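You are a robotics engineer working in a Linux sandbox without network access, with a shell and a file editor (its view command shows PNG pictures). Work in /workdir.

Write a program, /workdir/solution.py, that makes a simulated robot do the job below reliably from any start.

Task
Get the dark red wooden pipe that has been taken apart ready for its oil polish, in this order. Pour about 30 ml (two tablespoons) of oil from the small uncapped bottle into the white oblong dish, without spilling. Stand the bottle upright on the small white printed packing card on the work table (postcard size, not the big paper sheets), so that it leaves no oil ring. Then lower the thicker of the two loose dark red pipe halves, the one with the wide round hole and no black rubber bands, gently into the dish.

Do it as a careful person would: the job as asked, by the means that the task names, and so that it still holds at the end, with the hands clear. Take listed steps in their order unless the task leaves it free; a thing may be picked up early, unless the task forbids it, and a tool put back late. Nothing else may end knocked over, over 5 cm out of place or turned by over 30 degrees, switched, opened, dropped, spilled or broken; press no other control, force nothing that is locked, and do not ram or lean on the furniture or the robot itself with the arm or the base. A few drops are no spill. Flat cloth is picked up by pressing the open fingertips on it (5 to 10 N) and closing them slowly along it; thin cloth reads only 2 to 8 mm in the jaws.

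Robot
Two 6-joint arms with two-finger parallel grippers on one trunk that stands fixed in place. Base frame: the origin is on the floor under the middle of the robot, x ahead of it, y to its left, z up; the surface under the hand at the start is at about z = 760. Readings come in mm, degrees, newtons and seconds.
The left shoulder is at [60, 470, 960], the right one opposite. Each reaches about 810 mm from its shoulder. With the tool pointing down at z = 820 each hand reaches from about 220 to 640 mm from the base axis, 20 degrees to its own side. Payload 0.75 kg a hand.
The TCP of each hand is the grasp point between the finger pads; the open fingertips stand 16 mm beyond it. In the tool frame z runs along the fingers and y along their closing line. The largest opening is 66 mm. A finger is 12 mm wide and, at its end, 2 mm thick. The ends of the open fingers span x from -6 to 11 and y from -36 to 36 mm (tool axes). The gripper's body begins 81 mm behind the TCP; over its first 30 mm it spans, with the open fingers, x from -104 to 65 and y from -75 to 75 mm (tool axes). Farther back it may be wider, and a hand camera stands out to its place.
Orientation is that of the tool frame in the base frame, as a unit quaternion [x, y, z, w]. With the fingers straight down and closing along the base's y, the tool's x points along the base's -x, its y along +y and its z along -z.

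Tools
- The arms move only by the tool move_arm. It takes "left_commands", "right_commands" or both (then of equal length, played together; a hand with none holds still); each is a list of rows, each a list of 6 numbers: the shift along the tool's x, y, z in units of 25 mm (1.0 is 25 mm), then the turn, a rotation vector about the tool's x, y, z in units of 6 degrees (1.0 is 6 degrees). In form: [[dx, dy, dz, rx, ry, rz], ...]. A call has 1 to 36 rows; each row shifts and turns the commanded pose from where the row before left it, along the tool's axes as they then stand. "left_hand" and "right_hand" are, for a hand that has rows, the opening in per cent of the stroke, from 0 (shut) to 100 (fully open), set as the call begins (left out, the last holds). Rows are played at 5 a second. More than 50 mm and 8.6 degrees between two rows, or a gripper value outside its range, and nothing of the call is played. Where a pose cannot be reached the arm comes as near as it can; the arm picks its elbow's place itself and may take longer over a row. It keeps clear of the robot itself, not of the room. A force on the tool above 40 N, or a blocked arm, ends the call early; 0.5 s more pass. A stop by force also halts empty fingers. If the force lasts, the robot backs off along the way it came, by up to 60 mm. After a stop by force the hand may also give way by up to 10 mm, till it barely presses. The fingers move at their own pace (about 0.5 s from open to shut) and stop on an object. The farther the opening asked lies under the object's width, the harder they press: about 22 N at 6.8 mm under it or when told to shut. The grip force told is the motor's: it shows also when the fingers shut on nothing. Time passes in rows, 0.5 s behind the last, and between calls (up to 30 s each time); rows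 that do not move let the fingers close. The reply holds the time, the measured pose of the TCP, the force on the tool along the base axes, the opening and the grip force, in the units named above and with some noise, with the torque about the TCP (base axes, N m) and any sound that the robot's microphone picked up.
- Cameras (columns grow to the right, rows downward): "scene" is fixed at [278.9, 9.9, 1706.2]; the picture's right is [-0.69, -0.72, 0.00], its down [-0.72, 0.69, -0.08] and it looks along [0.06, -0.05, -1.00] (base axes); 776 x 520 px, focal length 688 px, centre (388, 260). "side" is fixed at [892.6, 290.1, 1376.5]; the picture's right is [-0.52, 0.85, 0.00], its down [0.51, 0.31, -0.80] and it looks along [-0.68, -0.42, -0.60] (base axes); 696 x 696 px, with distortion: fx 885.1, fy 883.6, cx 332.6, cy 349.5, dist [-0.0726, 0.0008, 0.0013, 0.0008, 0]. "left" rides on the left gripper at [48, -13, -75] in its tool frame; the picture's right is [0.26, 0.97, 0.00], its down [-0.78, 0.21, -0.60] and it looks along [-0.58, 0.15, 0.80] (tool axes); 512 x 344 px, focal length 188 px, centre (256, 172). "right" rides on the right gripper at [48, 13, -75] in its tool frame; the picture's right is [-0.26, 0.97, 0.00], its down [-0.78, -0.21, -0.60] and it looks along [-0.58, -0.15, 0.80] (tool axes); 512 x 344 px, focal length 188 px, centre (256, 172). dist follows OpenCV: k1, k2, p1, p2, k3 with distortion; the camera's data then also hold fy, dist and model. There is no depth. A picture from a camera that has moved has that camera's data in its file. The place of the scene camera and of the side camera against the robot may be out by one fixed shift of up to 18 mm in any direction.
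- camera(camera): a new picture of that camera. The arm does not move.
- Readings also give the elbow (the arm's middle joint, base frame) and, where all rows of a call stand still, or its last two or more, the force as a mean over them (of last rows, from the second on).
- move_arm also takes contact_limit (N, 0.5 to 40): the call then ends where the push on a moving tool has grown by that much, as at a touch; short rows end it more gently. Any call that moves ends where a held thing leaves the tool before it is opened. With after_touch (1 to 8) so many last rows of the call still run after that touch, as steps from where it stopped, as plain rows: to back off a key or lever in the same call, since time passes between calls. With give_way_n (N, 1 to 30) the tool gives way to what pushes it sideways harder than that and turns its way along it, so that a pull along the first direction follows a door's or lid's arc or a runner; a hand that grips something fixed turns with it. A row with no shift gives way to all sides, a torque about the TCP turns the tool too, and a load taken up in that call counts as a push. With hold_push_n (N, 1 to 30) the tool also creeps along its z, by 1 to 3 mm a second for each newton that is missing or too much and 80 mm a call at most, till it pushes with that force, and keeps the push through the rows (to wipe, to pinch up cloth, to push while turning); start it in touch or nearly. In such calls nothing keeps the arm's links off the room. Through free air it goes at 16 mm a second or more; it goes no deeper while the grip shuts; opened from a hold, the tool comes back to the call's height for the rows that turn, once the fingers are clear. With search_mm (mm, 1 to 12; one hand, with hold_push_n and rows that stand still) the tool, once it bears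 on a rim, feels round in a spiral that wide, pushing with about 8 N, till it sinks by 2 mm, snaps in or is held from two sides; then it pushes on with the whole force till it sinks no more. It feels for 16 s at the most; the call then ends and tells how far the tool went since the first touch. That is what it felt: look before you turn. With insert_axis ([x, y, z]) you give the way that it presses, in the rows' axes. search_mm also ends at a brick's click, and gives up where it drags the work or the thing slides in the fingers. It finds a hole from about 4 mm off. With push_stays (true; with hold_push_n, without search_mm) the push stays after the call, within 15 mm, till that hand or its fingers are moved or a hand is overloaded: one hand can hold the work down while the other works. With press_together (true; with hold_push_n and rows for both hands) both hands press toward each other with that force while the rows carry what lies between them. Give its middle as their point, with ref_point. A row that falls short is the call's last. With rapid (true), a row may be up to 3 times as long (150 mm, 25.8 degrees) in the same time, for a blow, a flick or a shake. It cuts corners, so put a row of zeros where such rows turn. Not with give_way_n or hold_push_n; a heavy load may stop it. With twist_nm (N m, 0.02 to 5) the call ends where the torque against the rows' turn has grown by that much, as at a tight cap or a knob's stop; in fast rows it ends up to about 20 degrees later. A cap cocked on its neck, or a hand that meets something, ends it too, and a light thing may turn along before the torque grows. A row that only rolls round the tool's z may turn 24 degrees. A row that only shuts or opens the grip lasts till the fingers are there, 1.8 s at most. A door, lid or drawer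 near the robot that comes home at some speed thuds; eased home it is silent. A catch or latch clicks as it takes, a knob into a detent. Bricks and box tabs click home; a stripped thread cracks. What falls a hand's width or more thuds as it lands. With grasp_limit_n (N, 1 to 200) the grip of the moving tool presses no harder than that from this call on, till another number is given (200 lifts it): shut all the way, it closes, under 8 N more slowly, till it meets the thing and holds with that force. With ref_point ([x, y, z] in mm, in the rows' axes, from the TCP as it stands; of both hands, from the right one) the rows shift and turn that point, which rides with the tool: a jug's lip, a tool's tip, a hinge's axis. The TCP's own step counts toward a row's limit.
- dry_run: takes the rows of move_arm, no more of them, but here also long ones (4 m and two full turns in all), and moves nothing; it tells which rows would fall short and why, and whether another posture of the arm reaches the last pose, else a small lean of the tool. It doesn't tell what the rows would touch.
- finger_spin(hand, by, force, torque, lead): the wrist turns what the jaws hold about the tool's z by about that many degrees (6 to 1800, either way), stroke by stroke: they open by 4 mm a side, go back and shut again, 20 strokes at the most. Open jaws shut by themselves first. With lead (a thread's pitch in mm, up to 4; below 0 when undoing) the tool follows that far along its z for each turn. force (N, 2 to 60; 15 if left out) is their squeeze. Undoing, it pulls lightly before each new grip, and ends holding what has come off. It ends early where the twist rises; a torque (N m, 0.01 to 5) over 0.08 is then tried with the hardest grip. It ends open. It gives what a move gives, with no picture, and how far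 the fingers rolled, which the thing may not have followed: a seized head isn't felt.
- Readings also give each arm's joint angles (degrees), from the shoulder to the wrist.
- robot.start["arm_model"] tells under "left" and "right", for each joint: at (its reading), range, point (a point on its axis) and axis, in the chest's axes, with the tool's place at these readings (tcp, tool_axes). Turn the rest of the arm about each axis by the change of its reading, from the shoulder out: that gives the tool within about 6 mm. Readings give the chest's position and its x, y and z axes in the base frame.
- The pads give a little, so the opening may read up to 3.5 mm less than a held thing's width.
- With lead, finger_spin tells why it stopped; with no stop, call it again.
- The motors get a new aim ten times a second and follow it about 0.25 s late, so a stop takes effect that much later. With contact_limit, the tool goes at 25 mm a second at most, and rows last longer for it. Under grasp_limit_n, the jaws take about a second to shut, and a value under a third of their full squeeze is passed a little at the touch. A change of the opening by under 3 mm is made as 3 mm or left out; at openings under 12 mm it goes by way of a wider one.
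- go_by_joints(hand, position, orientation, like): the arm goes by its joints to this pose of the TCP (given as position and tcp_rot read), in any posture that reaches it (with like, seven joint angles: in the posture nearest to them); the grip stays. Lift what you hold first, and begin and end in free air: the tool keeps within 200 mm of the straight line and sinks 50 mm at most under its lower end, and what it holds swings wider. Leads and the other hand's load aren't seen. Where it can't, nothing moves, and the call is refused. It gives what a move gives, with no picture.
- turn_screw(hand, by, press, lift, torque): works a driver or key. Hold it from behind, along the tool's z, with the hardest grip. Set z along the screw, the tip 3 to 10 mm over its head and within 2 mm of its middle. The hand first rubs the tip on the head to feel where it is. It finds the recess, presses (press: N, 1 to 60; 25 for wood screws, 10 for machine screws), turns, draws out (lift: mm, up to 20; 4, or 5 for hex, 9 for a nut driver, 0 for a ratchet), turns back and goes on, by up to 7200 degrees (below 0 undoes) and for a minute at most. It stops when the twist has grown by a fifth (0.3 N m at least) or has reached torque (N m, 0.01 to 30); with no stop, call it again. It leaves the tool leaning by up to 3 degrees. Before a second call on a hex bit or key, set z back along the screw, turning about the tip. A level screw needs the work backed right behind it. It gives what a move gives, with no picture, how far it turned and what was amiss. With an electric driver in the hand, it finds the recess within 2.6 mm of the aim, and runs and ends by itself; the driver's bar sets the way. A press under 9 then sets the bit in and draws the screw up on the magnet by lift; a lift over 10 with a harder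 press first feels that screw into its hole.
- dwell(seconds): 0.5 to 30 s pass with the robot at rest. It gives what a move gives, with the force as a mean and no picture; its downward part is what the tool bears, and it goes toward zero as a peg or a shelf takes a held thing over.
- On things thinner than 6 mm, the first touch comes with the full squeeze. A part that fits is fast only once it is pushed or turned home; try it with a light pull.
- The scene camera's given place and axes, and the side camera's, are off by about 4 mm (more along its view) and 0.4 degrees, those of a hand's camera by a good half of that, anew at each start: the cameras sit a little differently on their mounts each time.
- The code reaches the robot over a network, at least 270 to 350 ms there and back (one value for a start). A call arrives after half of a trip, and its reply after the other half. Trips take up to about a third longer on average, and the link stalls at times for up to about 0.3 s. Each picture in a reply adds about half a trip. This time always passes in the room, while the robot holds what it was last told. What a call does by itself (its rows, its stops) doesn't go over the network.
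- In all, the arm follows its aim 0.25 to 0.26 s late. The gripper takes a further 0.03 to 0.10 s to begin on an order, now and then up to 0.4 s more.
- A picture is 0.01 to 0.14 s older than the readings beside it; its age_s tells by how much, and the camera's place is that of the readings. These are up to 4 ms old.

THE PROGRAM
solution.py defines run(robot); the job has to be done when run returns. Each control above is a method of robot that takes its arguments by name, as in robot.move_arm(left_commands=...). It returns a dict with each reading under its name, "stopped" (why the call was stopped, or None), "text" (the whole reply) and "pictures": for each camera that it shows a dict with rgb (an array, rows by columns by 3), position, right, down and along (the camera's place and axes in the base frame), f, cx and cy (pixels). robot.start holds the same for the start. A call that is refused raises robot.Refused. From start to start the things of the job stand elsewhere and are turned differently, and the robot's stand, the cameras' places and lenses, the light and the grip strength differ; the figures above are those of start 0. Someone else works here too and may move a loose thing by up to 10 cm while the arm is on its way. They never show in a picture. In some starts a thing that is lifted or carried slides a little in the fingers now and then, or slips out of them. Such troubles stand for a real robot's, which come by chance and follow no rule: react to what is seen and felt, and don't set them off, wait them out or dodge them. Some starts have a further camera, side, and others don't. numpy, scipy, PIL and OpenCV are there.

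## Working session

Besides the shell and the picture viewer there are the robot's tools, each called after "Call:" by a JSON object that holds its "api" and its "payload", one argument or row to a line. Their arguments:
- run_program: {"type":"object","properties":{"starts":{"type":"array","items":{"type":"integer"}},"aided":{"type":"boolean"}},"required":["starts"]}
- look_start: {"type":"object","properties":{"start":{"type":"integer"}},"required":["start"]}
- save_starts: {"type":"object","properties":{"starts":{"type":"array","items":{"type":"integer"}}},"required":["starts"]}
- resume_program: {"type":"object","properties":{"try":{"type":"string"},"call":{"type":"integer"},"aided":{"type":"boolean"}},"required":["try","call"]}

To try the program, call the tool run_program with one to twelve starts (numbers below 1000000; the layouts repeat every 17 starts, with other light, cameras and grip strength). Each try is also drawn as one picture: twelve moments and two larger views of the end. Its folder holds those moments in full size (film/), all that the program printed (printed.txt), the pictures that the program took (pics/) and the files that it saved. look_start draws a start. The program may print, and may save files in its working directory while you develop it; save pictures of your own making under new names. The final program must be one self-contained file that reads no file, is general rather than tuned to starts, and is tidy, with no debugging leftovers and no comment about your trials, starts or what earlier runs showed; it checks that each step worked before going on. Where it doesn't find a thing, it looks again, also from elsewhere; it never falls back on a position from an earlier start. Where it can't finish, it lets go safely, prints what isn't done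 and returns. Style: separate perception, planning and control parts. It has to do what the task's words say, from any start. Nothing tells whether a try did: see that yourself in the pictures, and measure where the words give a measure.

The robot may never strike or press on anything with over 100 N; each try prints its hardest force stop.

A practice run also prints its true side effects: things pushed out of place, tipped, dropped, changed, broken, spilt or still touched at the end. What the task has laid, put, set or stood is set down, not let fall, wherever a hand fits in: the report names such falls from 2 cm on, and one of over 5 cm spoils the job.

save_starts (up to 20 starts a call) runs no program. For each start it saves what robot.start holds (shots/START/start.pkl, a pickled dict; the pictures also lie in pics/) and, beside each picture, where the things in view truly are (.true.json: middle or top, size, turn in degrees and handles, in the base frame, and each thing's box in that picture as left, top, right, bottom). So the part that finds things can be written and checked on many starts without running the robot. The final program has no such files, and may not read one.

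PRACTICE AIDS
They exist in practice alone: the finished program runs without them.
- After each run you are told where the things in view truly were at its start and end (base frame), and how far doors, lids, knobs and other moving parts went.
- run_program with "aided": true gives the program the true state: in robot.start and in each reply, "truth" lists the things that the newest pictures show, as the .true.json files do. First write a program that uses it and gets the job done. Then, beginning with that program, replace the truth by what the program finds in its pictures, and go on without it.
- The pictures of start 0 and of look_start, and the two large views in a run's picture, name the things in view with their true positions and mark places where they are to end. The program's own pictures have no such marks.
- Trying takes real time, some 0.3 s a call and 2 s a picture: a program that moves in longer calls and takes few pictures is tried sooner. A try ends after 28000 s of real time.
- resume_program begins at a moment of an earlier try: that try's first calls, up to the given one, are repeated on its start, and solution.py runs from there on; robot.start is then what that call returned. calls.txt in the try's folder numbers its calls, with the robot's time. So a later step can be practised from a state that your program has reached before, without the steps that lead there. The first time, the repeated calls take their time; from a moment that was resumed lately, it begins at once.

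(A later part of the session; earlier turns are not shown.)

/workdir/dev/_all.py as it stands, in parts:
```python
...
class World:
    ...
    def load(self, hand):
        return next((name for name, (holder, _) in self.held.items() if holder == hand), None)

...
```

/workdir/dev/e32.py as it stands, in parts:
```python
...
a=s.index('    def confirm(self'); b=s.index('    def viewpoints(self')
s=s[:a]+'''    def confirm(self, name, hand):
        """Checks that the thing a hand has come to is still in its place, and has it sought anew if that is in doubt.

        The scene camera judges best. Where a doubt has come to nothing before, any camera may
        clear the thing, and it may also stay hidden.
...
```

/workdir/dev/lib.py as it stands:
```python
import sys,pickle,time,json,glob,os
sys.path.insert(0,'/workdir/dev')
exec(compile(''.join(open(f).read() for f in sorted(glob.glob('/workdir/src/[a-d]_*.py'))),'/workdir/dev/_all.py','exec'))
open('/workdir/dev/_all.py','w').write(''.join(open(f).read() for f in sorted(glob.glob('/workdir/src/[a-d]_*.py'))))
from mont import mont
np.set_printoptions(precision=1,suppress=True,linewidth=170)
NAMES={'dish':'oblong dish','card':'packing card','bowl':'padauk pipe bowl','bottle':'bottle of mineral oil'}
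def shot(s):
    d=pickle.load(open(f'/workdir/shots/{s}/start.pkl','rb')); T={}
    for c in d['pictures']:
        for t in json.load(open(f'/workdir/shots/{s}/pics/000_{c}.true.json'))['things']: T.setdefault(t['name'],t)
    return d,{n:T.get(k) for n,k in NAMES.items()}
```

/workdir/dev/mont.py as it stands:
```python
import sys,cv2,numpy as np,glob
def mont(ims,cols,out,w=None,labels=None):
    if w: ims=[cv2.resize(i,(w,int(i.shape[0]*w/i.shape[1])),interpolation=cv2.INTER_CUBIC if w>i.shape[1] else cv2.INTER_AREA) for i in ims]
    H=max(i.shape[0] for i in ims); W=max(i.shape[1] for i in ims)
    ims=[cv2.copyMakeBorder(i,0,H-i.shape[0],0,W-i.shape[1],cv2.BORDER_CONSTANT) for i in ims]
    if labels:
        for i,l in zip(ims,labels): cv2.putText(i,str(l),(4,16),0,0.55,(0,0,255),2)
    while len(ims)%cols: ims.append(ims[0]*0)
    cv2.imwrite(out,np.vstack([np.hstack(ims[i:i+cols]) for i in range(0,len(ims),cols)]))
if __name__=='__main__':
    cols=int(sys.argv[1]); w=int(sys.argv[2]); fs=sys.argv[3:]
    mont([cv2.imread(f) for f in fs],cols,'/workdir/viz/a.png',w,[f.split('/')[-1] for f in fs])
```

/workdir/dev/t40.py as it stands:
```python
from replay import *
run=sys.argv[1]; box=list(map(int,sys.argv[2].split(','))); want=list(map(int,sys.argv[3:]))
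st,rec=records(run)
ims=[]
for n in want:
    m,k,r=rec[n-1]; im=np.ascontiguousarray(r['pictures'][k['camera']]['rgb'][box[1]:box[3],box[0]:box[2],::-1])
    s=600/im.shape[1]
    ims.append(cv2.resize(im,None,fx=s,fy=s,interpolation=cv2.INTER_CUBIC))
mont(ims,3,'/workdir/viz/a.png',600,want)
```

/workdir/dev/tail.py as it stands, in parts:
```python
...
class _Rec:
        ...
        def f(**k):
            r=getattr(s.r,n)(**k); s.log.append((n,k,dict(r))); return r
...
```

View /workdir/viz/a.png

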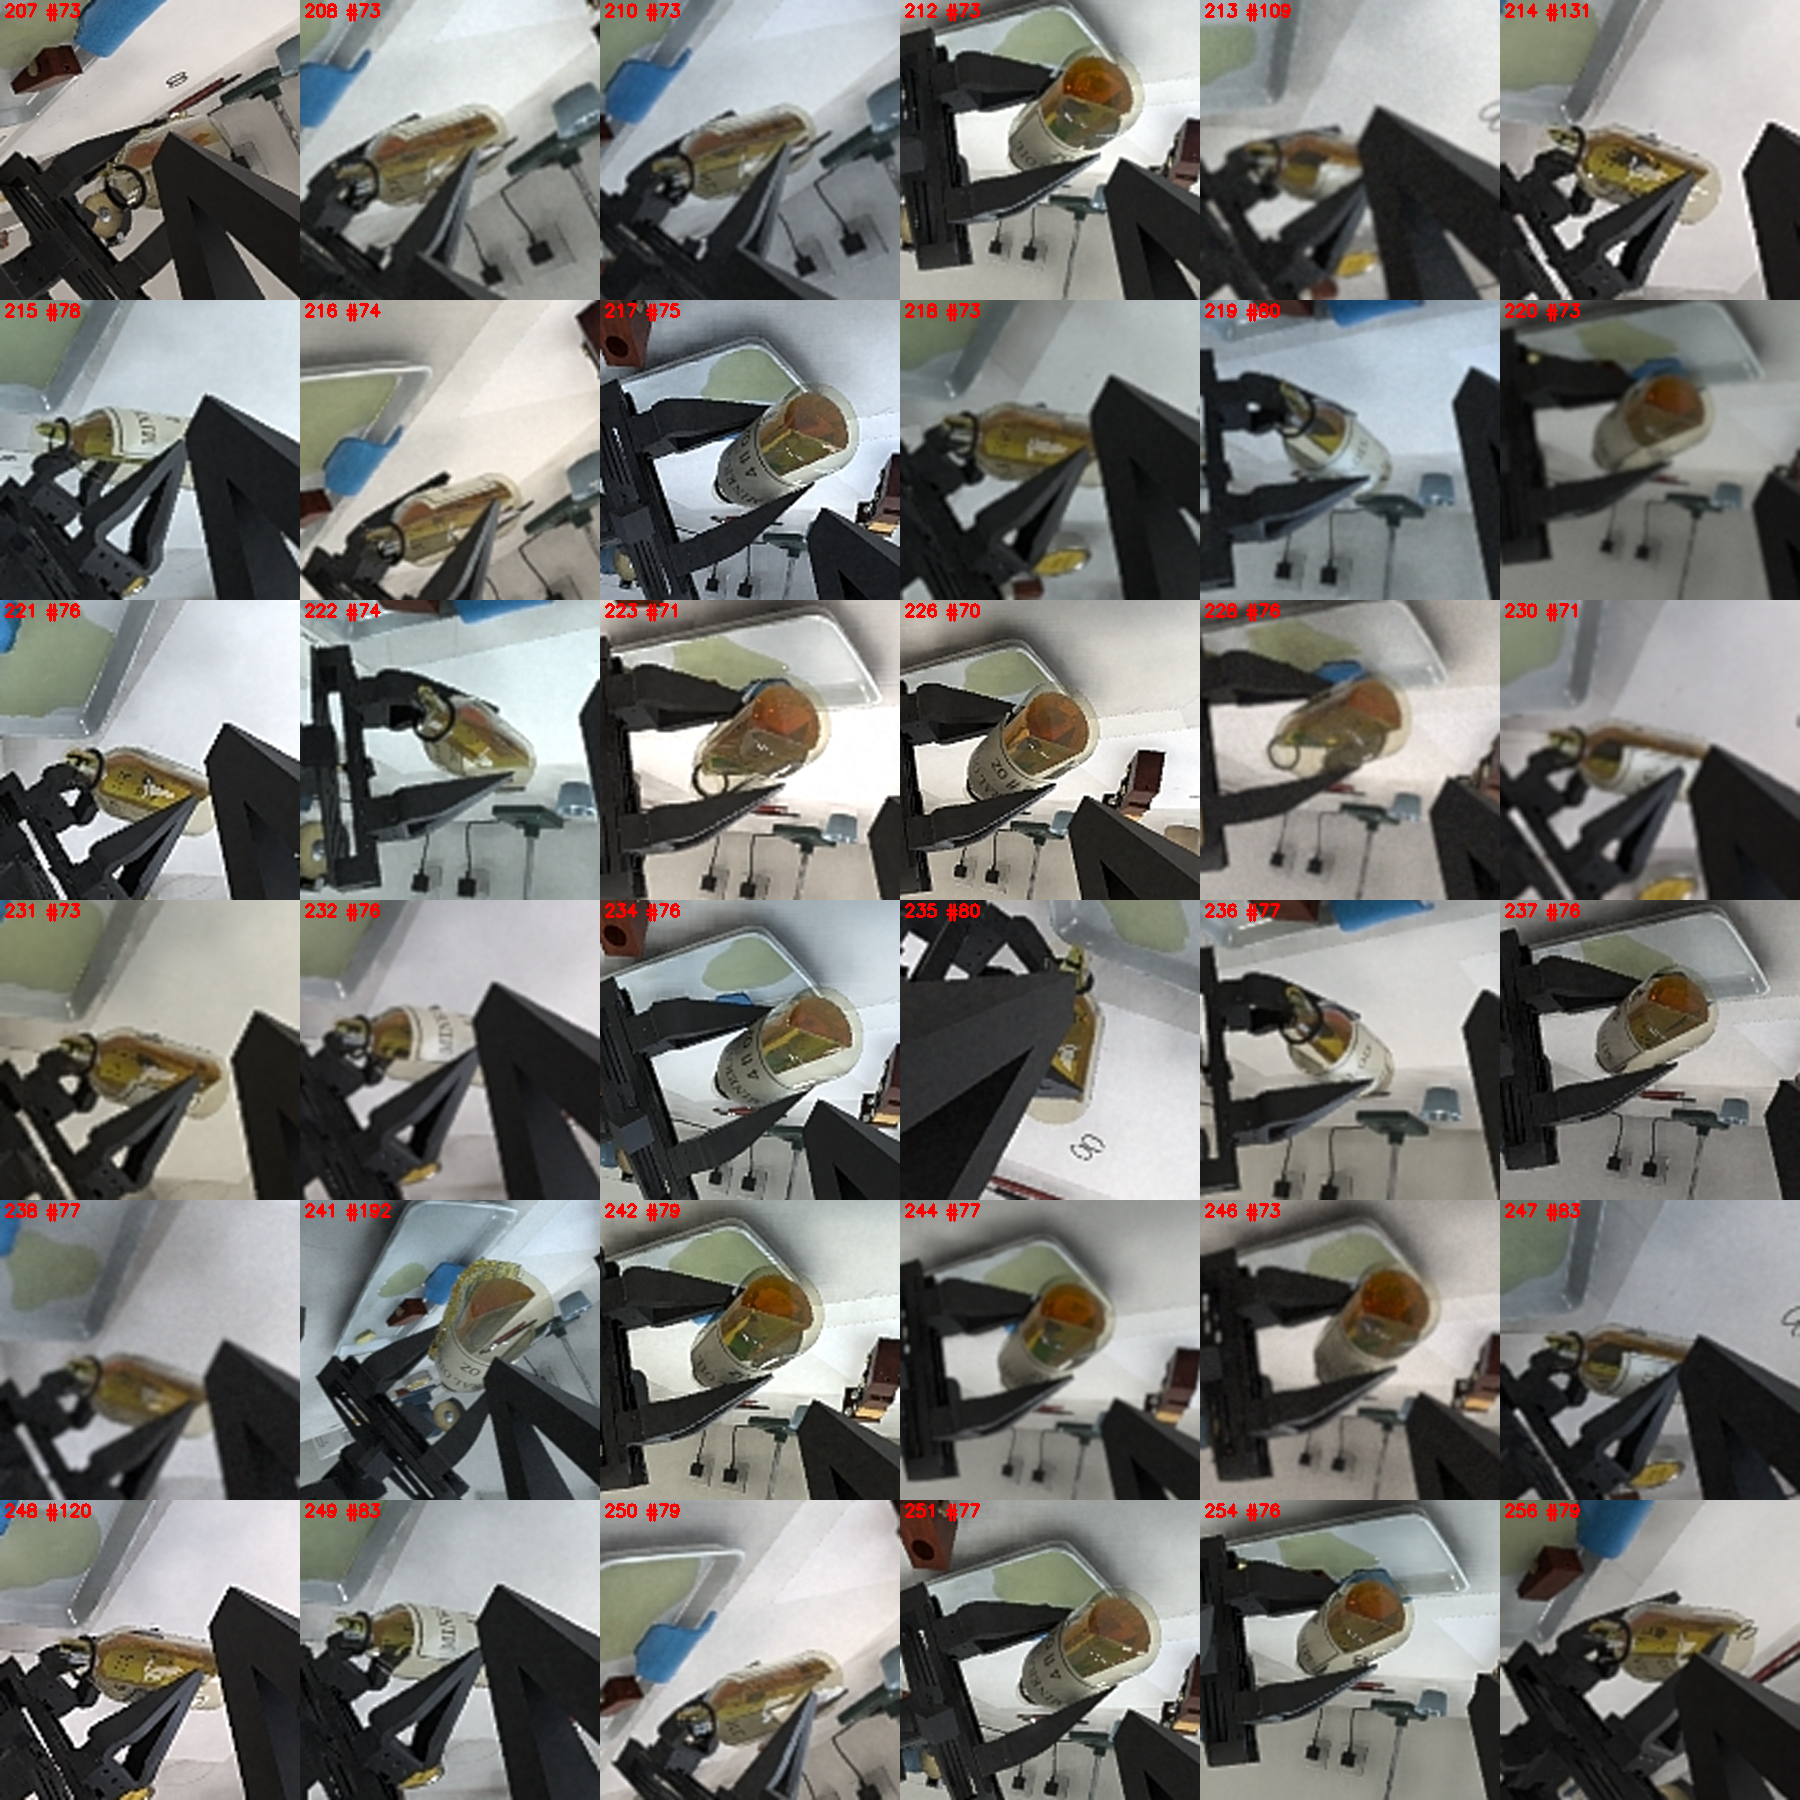

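```bash
cd /workdir/dev; python3 t40.py 018_start241 480,160,570,280 179 182 185 188 191 195; cp ../viz/a.png ../viz/b.png; grep "^nudge" ../runs/018_start241/dbg.txt | awk '{split($3,a,"="); if (a[2]>315 && a[2]<345) print}' | cut -c1-200
```

```text
nudge: r t=319.3 p=[447.7 134.4  98.4] lack=[ 2.1 -0.5  3.1] 0.2d q=[ 57.  54.  69.  -0. -15.  79.] F=[11.4, 21.2, -10.6] w=43.6 tilt=70.0
nudge: r t=321.9 p=[449.5 135.4 103.2] lack=[ 0.3 -0.7 -3.4] 0.5d q=[ 57.  54.  69.   0. -15.  82.] F=[1.2, 3.6, -8.0] w=43.6 tilt=72.3
nudge: r t=324.8 p=[450.9 135.7  99.7] lack=[-1.  -0.3 -1.5] 0.5d q=[ 57.  55.  68.   1. -15.  83.] F=[-7.5, -11.8, 5.0] w=43.6 tilt=73.7
nudge: r t=327.5 p=[449.8 136.1  94.4] lack=[ 0.4 -0.   2. ] 0.3d q=[ 57.  55.  68.  -1. -15.  88.] F=[-9.7, -14.1, 5.3] w=43.6 tilt=76.0
nudge: r t=330.2 p=[450.8 135.7  94.6] lack=[-0.4  1.1 -0. ] 0.2d q=[ 57.  55.  68.   0. -15.  89.] F=[-8.7, -12.9, 6.0] w=43.6 tilt=77.9
nudge: r t=332.7 p=[450.9 137.5  94.7] lack=[-0.  -0.2  0.1] 0.3d q=[ 57.  56.  68.  -1. -15.  93.] F=[-11.1, -19.0, 4.5] w=43.6 tilt=80.3
nudge: r t=335.7 p=[451.7 136.9  93.9] lack=[-0.3  0.9  3.1] 0.6d q=[ 57.  56.  67.  -0. -14.  95.] F=[1.2, 3.0, -10.7] w=43.6 tilt=81.8
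nudge: r t=338.2 p=[452.6 138.2  98. ] lack=[-0.7  0.1  1.3] 0.4d q=[ 57.  55.  67.   0. -14.  97.] F=[0.9, 1.3, -9.1] w=43.6 tilt=83.7
```

View /workdir/viz/b.png

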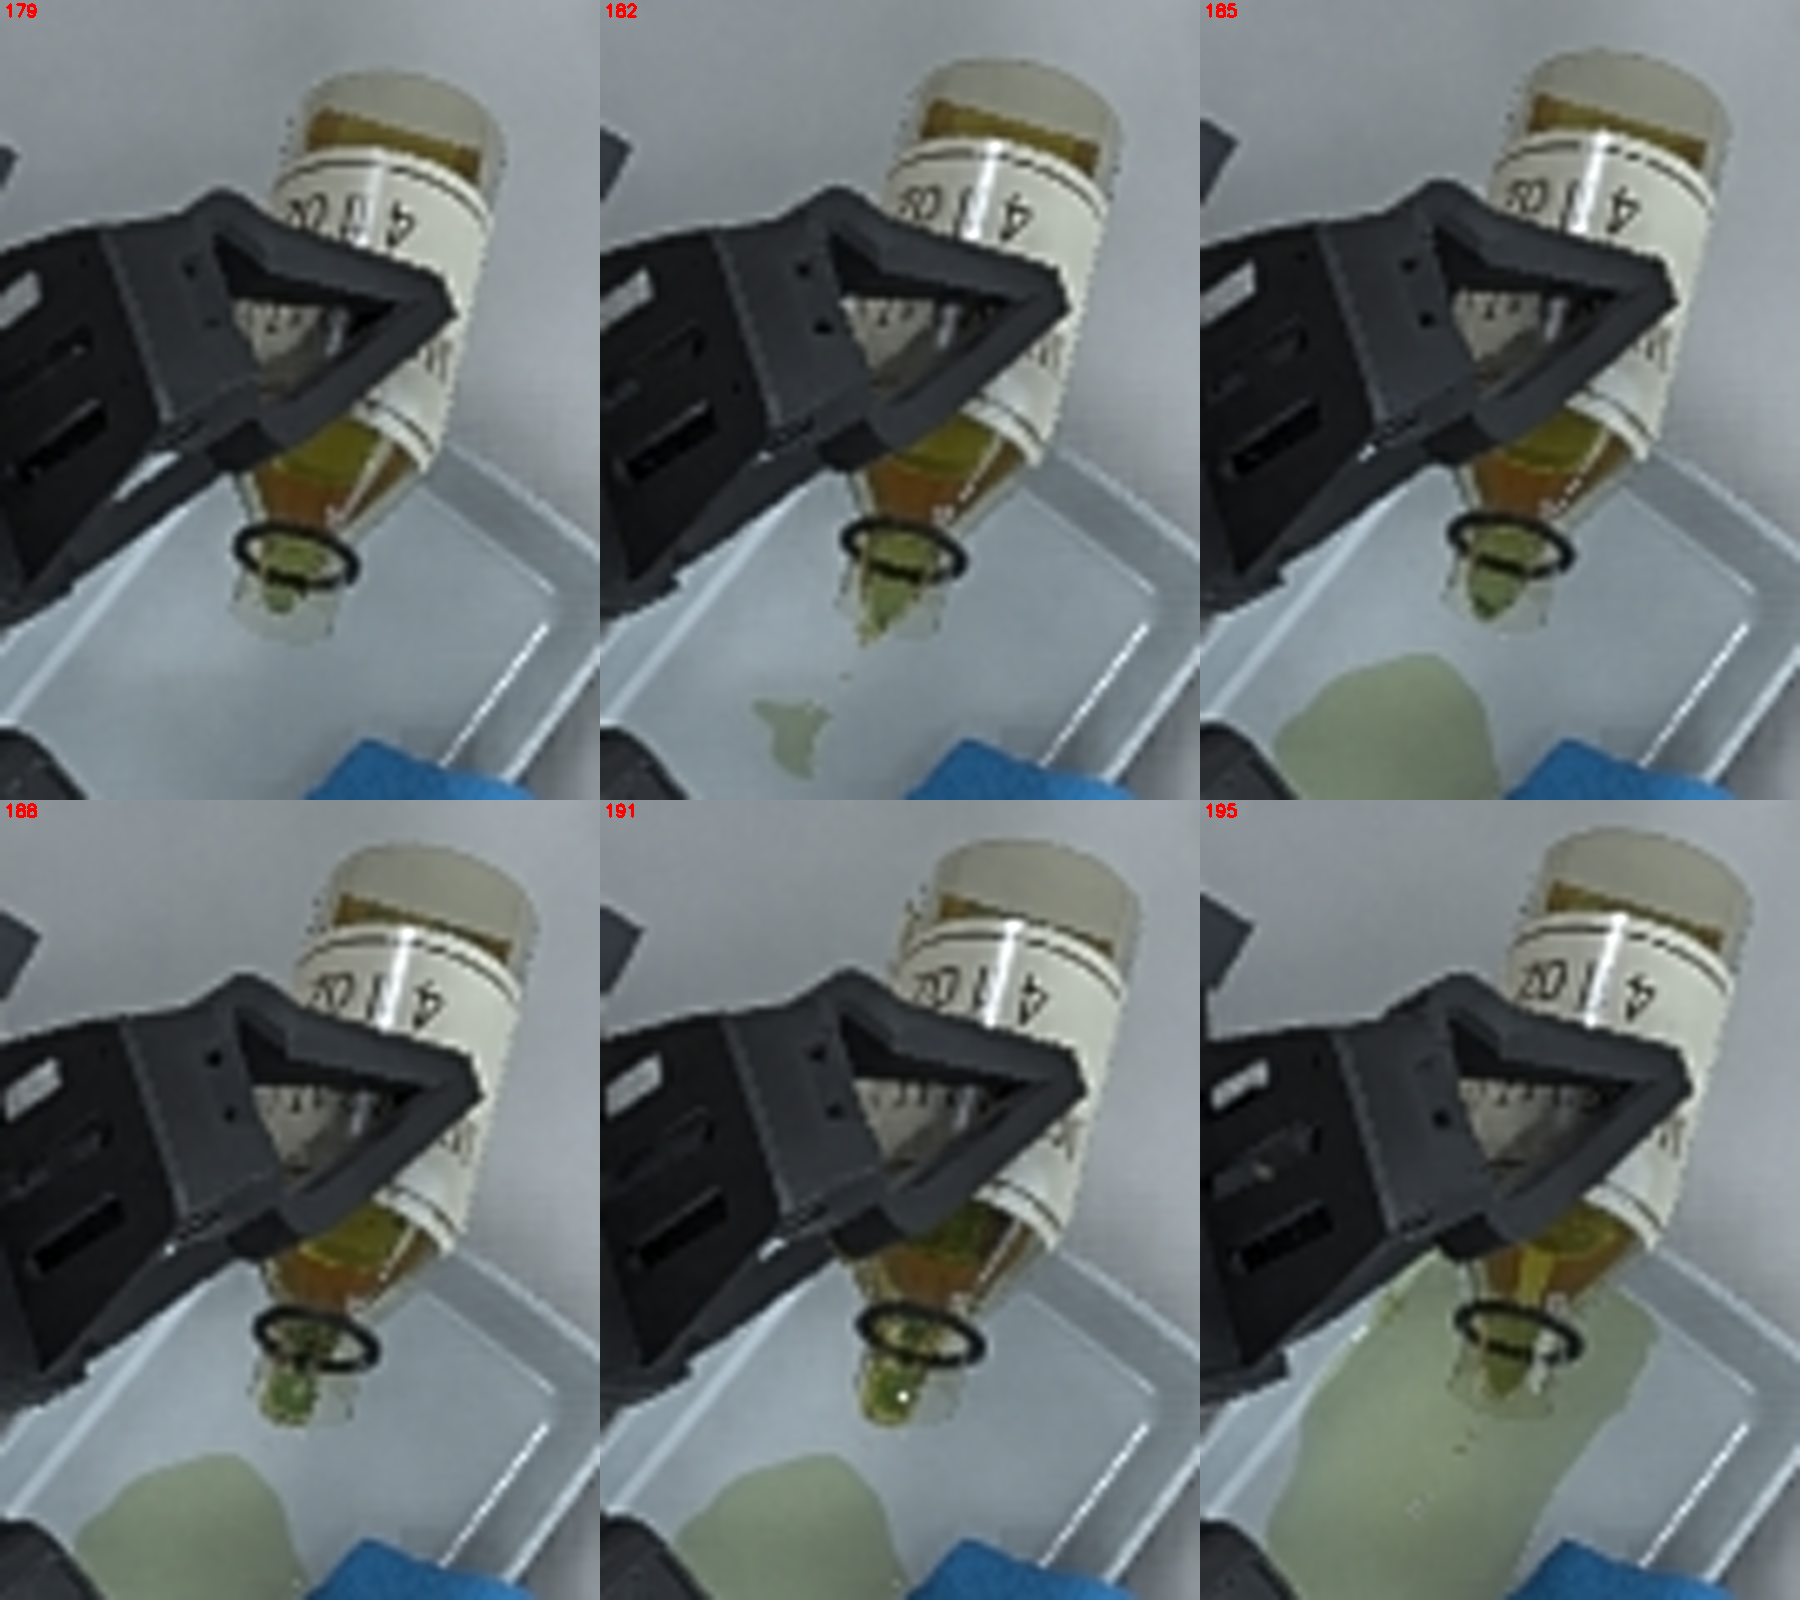

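```bash
cd /workdir; cat > dev/exp_tpl.py <<'E'
import numpy as np
PLAN = __PLAN__
HAND, EYE = "__HAND__", "__EYE__"
def run(robot):
    for step in PLAN:
        if step[0] == "roll":
            r = robot.move_arm(**{HAND + "_commands": [[0, 0, 0, 0, 0, step[1] / 6 / step[2]]] * step[2]})
            print(r["t"], "roll", step[1], r[HAND + "_joint angles"], r[HAND + "_position"])
        else:
            for _ in range(step[1]):
                r = robot.camera(camera=EYE)
                if len(step) > 2: r = robot.dwell(seconds=step[2]); print(r["t"], r[HAND + "_joint angles"], r[HAND + "_position"])
    robot.camera(camera="scene")
E
cat > dev/exp.sh <<'E'
#!/bin/bash
sed "s/__PLAN__/$3/; s/__HAND__/$1/; s/__EYE__/$2/" /workdir/dev/exp_tpl.py > /workdir/solution.py
E
chmod +x dev/exp.sh; dev/exp.sh right left '[("look",11,0.5),("roll",3.1,1),("look",7)]'; cat solution.py
```

```text
import numpy as np
PLAN = [("look",11,0.5),("roll",3.1,1),("look",7)]
HAND, EYE = "right", "left"
def run(robot):
    for step in PLAN:
        if step[0] == "roll":
            r = robot.move_arm(**{HAND + "_commands": [[0, 0, 0, 0, 0, step[1] / 6 / step[2]]] * step[2]})
            print(r["t"], "roll", step[1], r[HAND + "_joint angles"], r[HAND + "_position"])
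        else:
            for _ in range(step[1]):
                r = robot.camera(camera=EYE)
                if len(step) > 2: r = robot.dwell(seconds=step[2]); print(r["t"], r[HAND + "_joint angles"], r[HAND + "_position"])
    robot.camera(camera="scene")
```

Call:
{"api": "resume_program", "payload": {
  "try": "018_start241",
  "call": 181
}}

```text
start 241: the program ran to its end; ended at 364 s after 31 calls; force stops 0; side effects: oil bottle tipped; spilled 9 ml or g; oil bottle is still touched; something was spilt; picture: runs/019_start241/film.png
truly, at the start (base frame, mm): bottle of mineral oil middle [395.0, -150.0, 821.0], turned -90.0 degrees; oblong dish middle [485.0, 60.0, 768.0], turned -90.0 degrees; packing card middle [515.0, -160.0, 761.0], turned -90.0 degrees; padauk pipe bowl middle [360.0, 40.0, 777.0], turned -90.0 degrees; pat of beeswax middle [472.0, -22.0, 768.0], turned -127.0 degrees; padauk pipe stem middle [507.0, 26.0, 775.0], turned 84.0 degrees; blue polishing cloth middle [537.0, 82.0, 772.0], its own corners [[508.0, 103.0, 767.0], [517.0, 55.0, 770.0], [563.0, 63.0, 764.0], [558.0, 111.0, 767.0]], 94% lying open; lid middle [540.0, -300.0, 767.0], turned -90.0 degrees
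truly, at the end (base frame, mm): bottle of mineral oil middle [457.0, 139.0, 874.0], turned -159.0 degrees; oblong dish middle [485.0, 60.0, 768.0], turned -90.0 degrees; packing card middle [515.0, -160.0, 761.0], turned -90.0 degrees; padauk pipe bowl middle [360.0, 40.0, 777.0], turned -90.0 degrees; blue polishing cloth middle [537.0, 82.0, 772.0], its own corners [[508.0, 103.0, 766.0], [518.0, 55.0, 767.0], [562.0, 63.0, 764.0], [557.0, 111.0, 767.0]], 93% lying open; padauk pipe stem middle [507.0, 26.0, 775.0], turned 84.0 degrees; pat of beeswax middle [472.0, -22.0, 768.0], turned -127.0 degrees; rubber ring middle [680.0, 170.0, 785.0]; bloodwood pipe stem middle [679.0, 187.0, 794.0], turned -27.0 degrees; bloodwood pipe bowl middle [679.0, 187.0, 778.0], turned -27.0 degrees; rubber ring middle [740.0, 147.0, 785.0]; walnut pipe stem middle [741.0, 163.0, 795.0], turned -35.0 degrees; walnut pipe bowl middle [741.0, 163.0, 779.0], turned -35.0 degrees; paper towel middle [715.0, -15.0, 760.0], its own corners [[575.0, 235.0, 761.0], [575.0, -265.0, 762.0], [855.0, -265.0, 763.0], [855.0, 235.0, 760.0]], 100% lying open; order list middle [756.0, 218.0, 761.0], its own corners [[610.0, 317.0, 760.0], [624.0, 102.0, 761.0], [902.0, 120.0, 760.0], [888.0, 335.0, 760.0]], 100% lying open; rubber ring middle [786.0, 127.0, 785.0]
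340.1 [58.6, 54.8, 0.0, 67.8, -3.3, -16.2, 98.2] [434.7, 149.0, 865.7]
341.9 [58.6, 54.8, 0.0, 67.7, -3.3, -16.2, 98.2] [435.0, 149.5, 867.3]
343.7 [58.6, 54.7, 0.0, 67.7, -3.3, -16.2, 98.2] [435.0, 149.6, 868.6]
345.6 [58.6, 54.6, 0.0, 67.6, -3.3, -16.2, 98.2] [435.3, 150.2, 869.9]
347.4 [58.6, 54.6, 0.0, 67.6, -3.3, -16.2, 98.2] [435.3, 150.1, 870.9]
349.2 [58.6, 54.5, 0.0, 67.6, -3.4, -16.2, 98.3] [435.3, 150.4, 871.8]
351.0 [58.6, 54.4, 0.0, 67.5, -3.4, -16.3, 98.3] [435.5, 150.8, 873.0]
352.8 [58.6, 54.4, 0.0, 67.5, -3.4, -16.3, 98.3] [435.7, 150.7, 873.8]
354.7 [58.6, 54.3, 0.0, 67.5, -3.4, -16.3, 98.3] [435.5, 150.9, 874.5]
356.5 [58.6, 54.3, 0.0, 67.5, -3.4, -16.3, 98.3] [435.8, 151.0, 875.5]
358.4 [58.6, 54.2, 0.0, 67.5, -3.4, -16.3, 98.3] [435.7, 150.9, 876.0]
359.4 roll 3.1 [58.6, 54.2, 0.0, 67.5, -4.3, -16.4, 102.4] [435.0, 151.8, 876.8]
```

```bash
cd /workdir/dev; cat > t42.py <<'E'
from lib import *
run=sys.argv[1]; cam=sys.argv[2]; box=list(map(int,sys.argv[3].split(','))); first=int(sys.argv[4]) if len(sys.argv)>4 else 0
fs=[f for f in sorted(glob.glob(f'/workdir/runs/{run}*/pics/*_{cam}.png')) if int(f.split('/')[-1][:3])>=first][:24]
ims=[cv2.imread(f)[box[1]:box[3],box[0]:box[2]] for f in fs]
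ims=[cv2.resize(im,None,fx=300/im.shape[1],fy=300/im.shape[1],interpolation=cv2.INTER_CUBIC) for im in ims]
mont(ims,6,'/workdir/viz/a.png',300,[f.split('/')[-1][:3] for f in fs])
E
ls ../runs/019_start241/pics | grep png | tr '\n' ' '; python3 t42.py 019_start241 left 220,0,400,190
```

```text
216_left.png 219_left.png 221_left.png 223_left.png 225_left.png 227_left.png 229_left.png 231_left.png 233_left.png 235_left.png 237_left.png 241_left.png 242_left.png 243_left.png 244_left.png 245_left.png 246_left.png 247_left.png 248_scene.png 
```

View /workdir/viz/a.png

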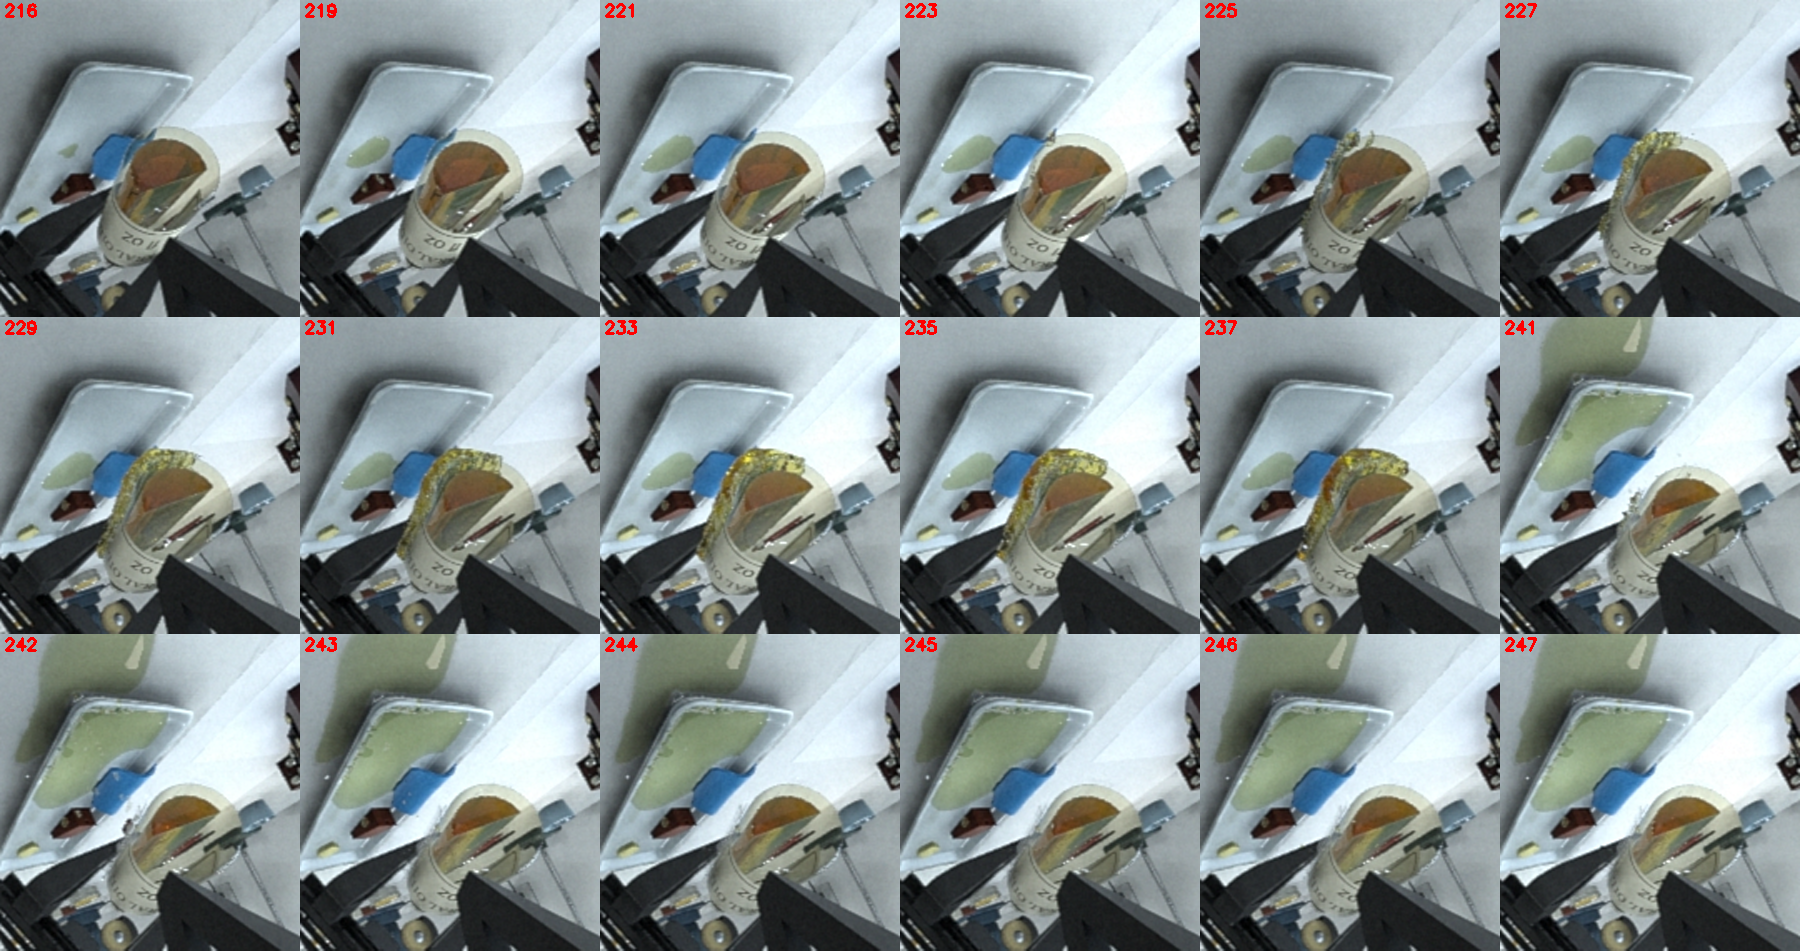

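```bash
cd /workdir; dev/exp.sh right left '[("roll",2.0,1),("look",12,0.5),("roll",2,1),("look",4)]'; for r in 018_start238 017_start237 018_start246; do echo $r; python3 - <<E
import pickle
st,rec=pickle.load(open('/workdir/runs/$r/log.pkl','rb'))
i=[n for n,x in enumerate(rec) if x[0]=='dwell'][0]
print([(n+1,rec[n][0],rec[n][1].get('camera'), list(rec[n][1])[0]) for n in range(i-4,i+1)])
E
done
```

```text
018_start238
[(65, 'camera', 'left', 'camera'), (66, 'move_arm', None, 'right_commands'), (67, 'camera', 'scene', 'camera'), (68, 'camera', 'left', 'camera'), (69, 'dwell', None, 'seconds')]
017_start237
[(64, 'camera', 'left', 'camera'), (65, 'move_arm', None, 'right_commands'), (66, 'camera', 'scene', 'camera'), (67, 'camera', 'left', 'camera'), (68, 'dwell', None, 'seconds')]
018_start246
[(61, 'camera', 'left', 'camera'), (62, 'move_arm', None, 'right_commands'), (63, 'camera', 'scene', 'camera'), (64, 'camera', 'left', 'camera'), (65, 'dwell', None, 'seconds')]
```

Call:
{"api": "resume_program", "payload": {
  "try": "018_start241",
  "call": 181
}}

```text
start 241: the program ran to its end; ended at 365 s after 31 calls; force stops 0; side effects: oil bottle tipped; oil bottle is still touched; picture: runs/020_start241/film.png
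truly, at the start (base frame, mm): bottle of mineral oil middle [395.0, -150.0, 821.0], turned -90.0 degrees; oblong dish middle [485.0, 60.0, 768.0], turned -90.0 degrees; packing card middle [515.0, -160.0, 761.0], turned -90.0 degrees; padauk pipe bowl middle [360.0, 40.0, 777.0], turned -90.0 degrees; pat of beeswax middle [472.0, -22.0, 768.0], turned -127.0 degrees; padauk pipe stem middle [507.0, 26.0, 775.0], turned 84.0 degrees; blue polishing cloth middle [537.0, 82.0, 772.0], its own corners [[508.0, 103.0, 767.0], [517.0, 55.0, 770.0], [563.0, 63.0, 764.0], [558.0, 111.0, 767.0]], 94% lying open; lid middle [540.0, -300.0, 767.0], turned -90.0 degrees
truly, at the end (base frame, mm): bottle of mineral oil middle [459.0, 139.0, 874.0], turned -159.0 degrees; oblong dish middle [485.0, 60.0, 768.0], turned -90.0 degrees; packing card middle [515.0, -160.0, 761.0], turned -90.0 degrees; padauk pipe bowl middle [360.0, 40.0, 777.0], turned -90.0 degrees; blue polishing cloth middle [537.0, 82.0, 772.0], its own corners [[508.0, 103.0, 766.0], [518.0, 55.0, 766.0], [562.0, 63.0, 765.0], [557.0, 111.0, 767.0]], 92% lying open; padauk pipe stem middle [507.0, 26.0, 775.0], turned 84.0 degrees; pat of beeswax middle [472.0, -22.0, 768.0], turned -127.0 degrees; rubber ring middle [680.0, 170.0, 785.0]; bloodwood pipe stem middle [679.0, 187.0, 794.0], turned -27.0 degrees; bloodwood pipe bowl middle [679.0, 187.0, 778.0], turned -27.0 degrees; rubber ring middle [740.0, 147.0, 785.0]; walnut pipe stem middle [741.0, 163.0, 795.0], turned -35.0 degrees; walnut pipe bowl middle [741.0, 163.0, 779.0], turned -35.0 degrees; paper towel middle [715.0, -15.0, 760.0], its own corners [[575.0, 235.0, 761.0], [575.0, -265.0, 762.0], [855.0, -265.0, 763.0], [855.0, 235.0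, 760.0]], 100% lying open; order list middle [756.0, 218.0, 761.0], its own corners [[610.0, 317.0, 760.0], [624.0, 102.0, 761.0], [902.0, 120.0, 760.0], [888.0, 335.0, 760.0]], 100% lying open; rubber ring middle [786.0, 127.0, 785.0]
339.5 roll 2.0 [58.6, 54.8, 0.0, 67.8, -3.3, -16.2, 100.3] [434.7, 149.1, 865.3]
341.4 [58.6, 54.8, 0.0, 67.8, -3.4, -16.2, 100.5] [434.8, 149.4, 866.6]
343.2 [58.6, 54.7, 0.0, 67.7, -3.4, -16.2, 100.5] [435.1, 149.7, 868.2]
345.0 [58.6, 54.6, 0.0, 67.6, -3.4, -16.2, 100.5] [435.1, 149.9, 869.4]
346.9 [58.6, 54.6, 0.0, 67.6, -3.4, -16.2, 100.5] [435.6, 150.3, 870.5]
348.7 [58.6, 54.5, 0.0, 67.5, -3.5, -16.2, 100.5] [435.5, 150.4, 871.7]
350.5 [58.6, 54.5, 0.0, 67.5, -3.5, -16.2, 100.5] [435.6, 150.6, 872.5]
352.3 [58.6, 54.4, 0.0, 67.5, -3.5, -16.2, 100.5] [435.7, 150.7, 873.7]
354.1 [58.6, 54.3, 0.0, 67.5, -3.5, -16.2, 100.5] [435.7, 150.9, 874.4]
355.9 [58.6, 54.3, 0.0, 67.5, -3.5, -16.2, 100.5] [435.7, 151.0, 875.2]
357.8 [58.6, 54.2, 0.0, 67.4, -3.5, -16.2, 100.5] [435.8, 151.1, 876.0]
359.6 [58.6, 54.2, 0.0, 67.4, -3.5, -16.2, 100.6] [436.0, 151.1, 876.6]
361.5 [58.6, 54.2, 0.0, 67.5, -3.5, -16.2, 100.6] [436.0, 151.1, 877.0]
362.5 roll 2 [58.6, 54.1, 0.0, 67.5, -2.7, -16.2, 101.6] [436.3, 150.9, 877.3]
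```

```bash
cd /workdir/dev; python3 t42.py 020_start241 left 220,0,400,190
```

```text
(no output)
```

View /workdir/viz/a.png

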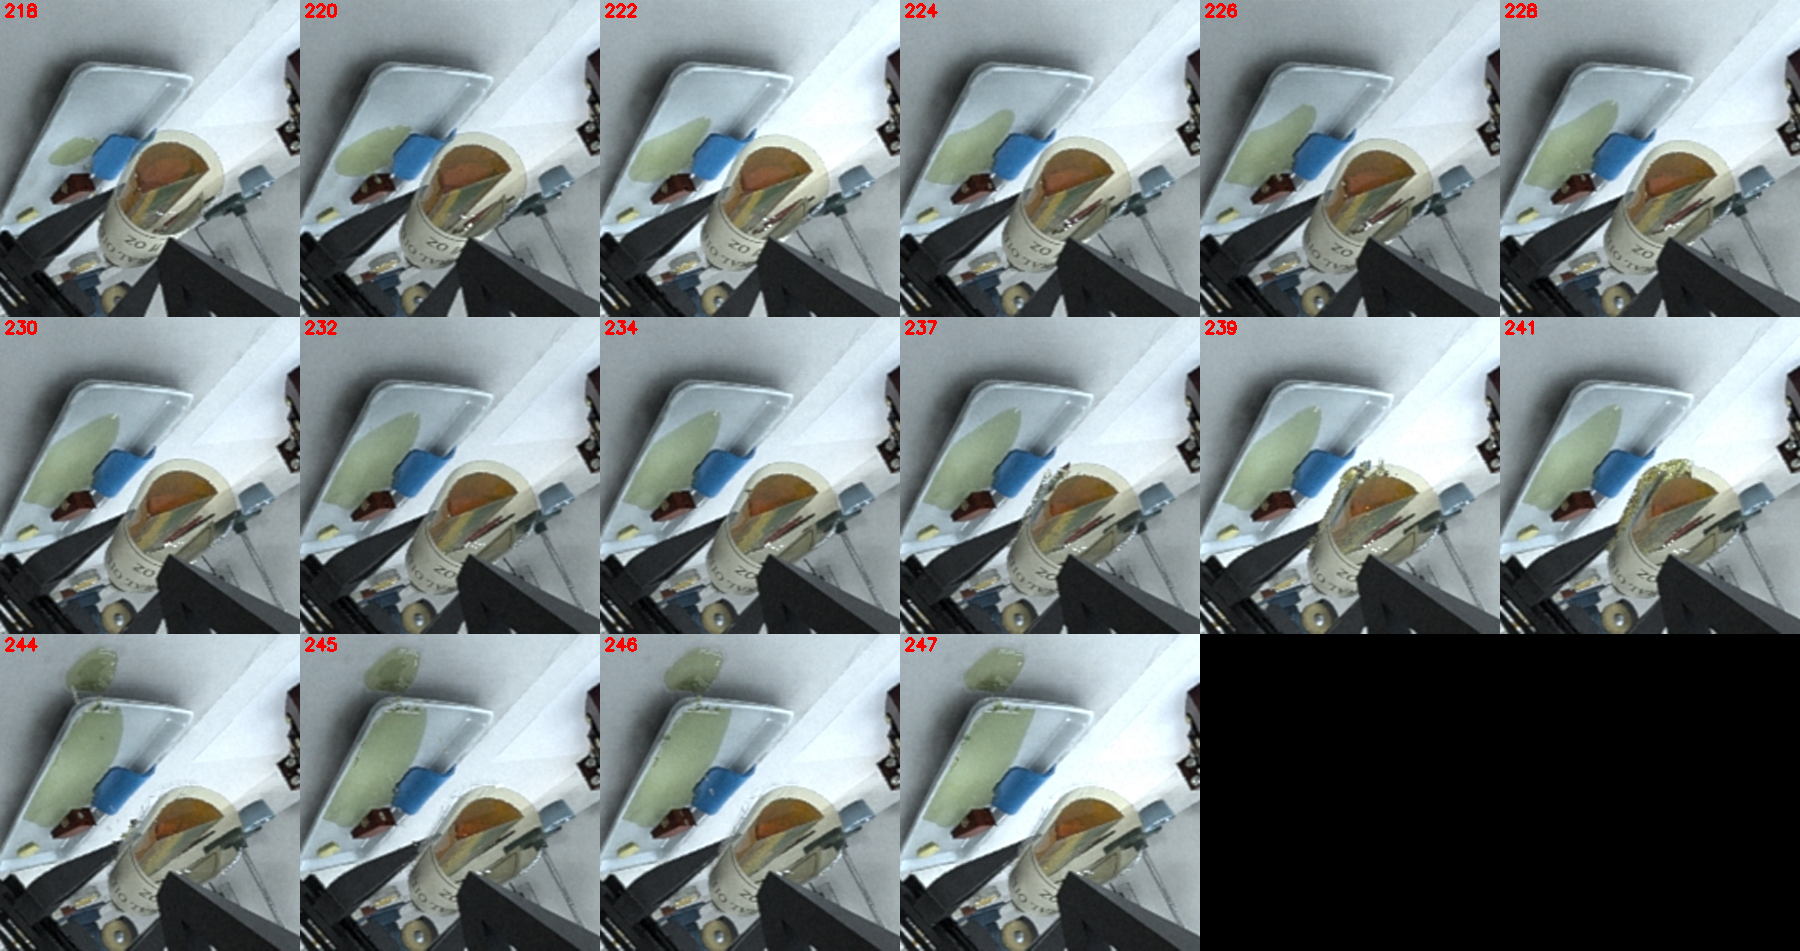

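```bash
cd /workdir; dev/exp.sh right left '[("look",14,0.5),("roll",2,1),("look",3)]'
```

```text
(no output)
```

Call:
{"api": "resume_program", "payload": {
  "try": "018_start246",
  "call": 62
}}

```text
start 246: the program ran to its end; ended at 136 s after 33 calls; force stops 0; side effects: oil bottle tipped; oil bottle is still touched; picture: runs/021_start246/film.png
truly, at the start (base frame, mm): bottle of mineral oil middle [295.0, -100.0, 821.0], turned -90.0 degrees; oblong dish middle [385.0, 110.0, 768.0], turned -90.0 degrees; packing card middle [415.0, -110.0, 761.0], turned -90.0 degrees; padauk pipe bowl middle [260.0, 90.0, 777.0], turned -90.0 degrees; pat of beeswax middle [372.0, 28.0, 768.0], turned -127.0 degrees; blue polishing cloth middle [437.0, 132.0, 772.0], its own corners [[408.0, 153.0, 767.0], [417.0, 105.0, 770.0], [463.0, 113.0, 764.0], [458.0, 161.0, 767.0]], 94% lying open; padauk pipe stem middle [407.0, 75.0, 775.0], turned 84.0 degrees; lid middle [440.0, -250.0, 767.0], turned -90.0 degrees; bloodwood pipe stem middle [579.0, 237.0, 794.0], turned -27.0 degrees; rubber ring middle [580.0, 220.0, 785.0]; bloodwood pipe bowl middle [579.0, 237.0, 778.0], turned -27.0 degrees
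truly, at the end (base frame, mm): bottle of mineral oil middle [346.0, 219.0, 847.0], turned -144.0 degrees; oblong dish middle [385.0, 110.0, 768.0], turned -90.0 degrees; packing card middle [415.0, -110.0, 761.0], turned -90.0 degrees; padauk pipe bowl middle [260.0, 90.0, 777.0], turned -90.0 degrees; blue polishing cloth middle [437.0, 132.0, 772.0], its own corners [[408.0, 153.0, 766.0], [417.0, 105.0, 768.0], [462.0, 113.0, 764.0], [457.0, 161.0, 767.0]], 92% lying open; padauk pipe stem middle [407.0, 75.0, 775.0], turned 84.0 degrees; pat of beeswax middle [372.0, 28.0, 768.0], turned -127.0 degrees; bloodwood pipe stem middle [579.0, 237.0, 794.0], turned -27.0 degrees; rubber ring middle [580.0, 220.0, 785.0]; bloodwood pipe bowl middle [579.0, 237.0, 778.0], turned -27.0 degrees; rubber ring middle [640.0, 197.0, 785.0]; walnut pipe stem middle [641.0, 213.0, 795.0], turned -35.0 degrees; walnut pipe bowl middle [641.0, 213.0, 779.0], turned -35.0 degrees; order list middle [656.0, 268.0, 761.0], its own corners [[510.0, 367.0, 760.0], [524.0, 152.0, 761.0], [802.0, 169.0, 760.0], [788.0, 385.0, 760.0]], 100% lying open; paper towel middle [615.0, 35.0, 760.0], its own corners [[475.0, 285.0, 761.0], [475.0, -215.0, 762.0], [755.0, -215.0, 763.0], [755.0, 285.0, 760.0]], 100% lying open; maple pipe stem middle [686.0, 194.0, 794.0], turned -28.0 degrees
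truly, parts that move: left eye shield of the buffer turns from 0 (shut) to 95 (open) degrees: -0 at the start, -0 to -0 on the way, -0 at the end
108.9 [67.6, 63.3, 0.0, 53.0, 2.2, -7.2, 92.0] [348.2, 225.0, 843.1]
110.8 [67.6, 63.4, 0.0, 52.9, 2.2, -7.2, 92.0] [348.1, 225.4, 843.2]
112.6 [67.6, 63.4, 0.0, 52.9, 2.3, -7.2, 92.0] [348.0, 225.6, 843.3]
114.4 [67.6, 63.4, 0.0, 52.8, 2.3, -7.3, 92.0] [347.9, 225.8, 843.3]
116.2 [67.6, 63.5, 0.0, 52.8, 2.3, -7.3, 92.0] [347.8, 225.9, 843.2]
118.0 [67.6, 63.5, 0.0, 52.7, 2.3, -7.3, 92.0] [347.6, 226.0, 843.0]
119.8 [67.6, 63.5, 0.0, 52.7, 2.3, -7.3, 92.0] [347.5, 226.1, 842.8]
121.6 [67.7, 63.6, 0.0, 52.7, 2.3, -7.3, 92.0] [347.5, 226.1, 842.6]
123.4 [67.7, 63.6, 0.0, 52.7, 2.3, -7.3, 92.0] [347.4, 226.0, 842.5]
125.2 [67.7, 63.6, 0.0, 52.7, 2.3, -7.3, 92.0] [347.3, 226.0, 842.3]
127.1 [67.7, 63.6, 0.0, 52.6, 2.3, -7.3, 92.0] [347.3, 226.0, 842.0]
128.8 [67.7, 63.7, 0.0, 52.6, 2.3, -7.3, 92.0] [347.2, 226.2, 841.8]
130.6 [67.7, 63.7, 0.0, 52.6, 2.3, -7.3, 92.0] [347.1, 226.2, 841.6]
132.4 [67.7, 63.7, 0.0, 52.6, 2.3, -7.3, 92.0] [347.1, 226.2, 841.4]
133.5 roll 2 [67.7, 63.7, 0.0, 52.6, 1.6, -7.5, 94.8] [346.8, 226.5, 841.6]
```

```bash
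cd /workdir/dev; python3 t42.py 021_start246 left 170,0,400,210
```

```text
(no output)
```

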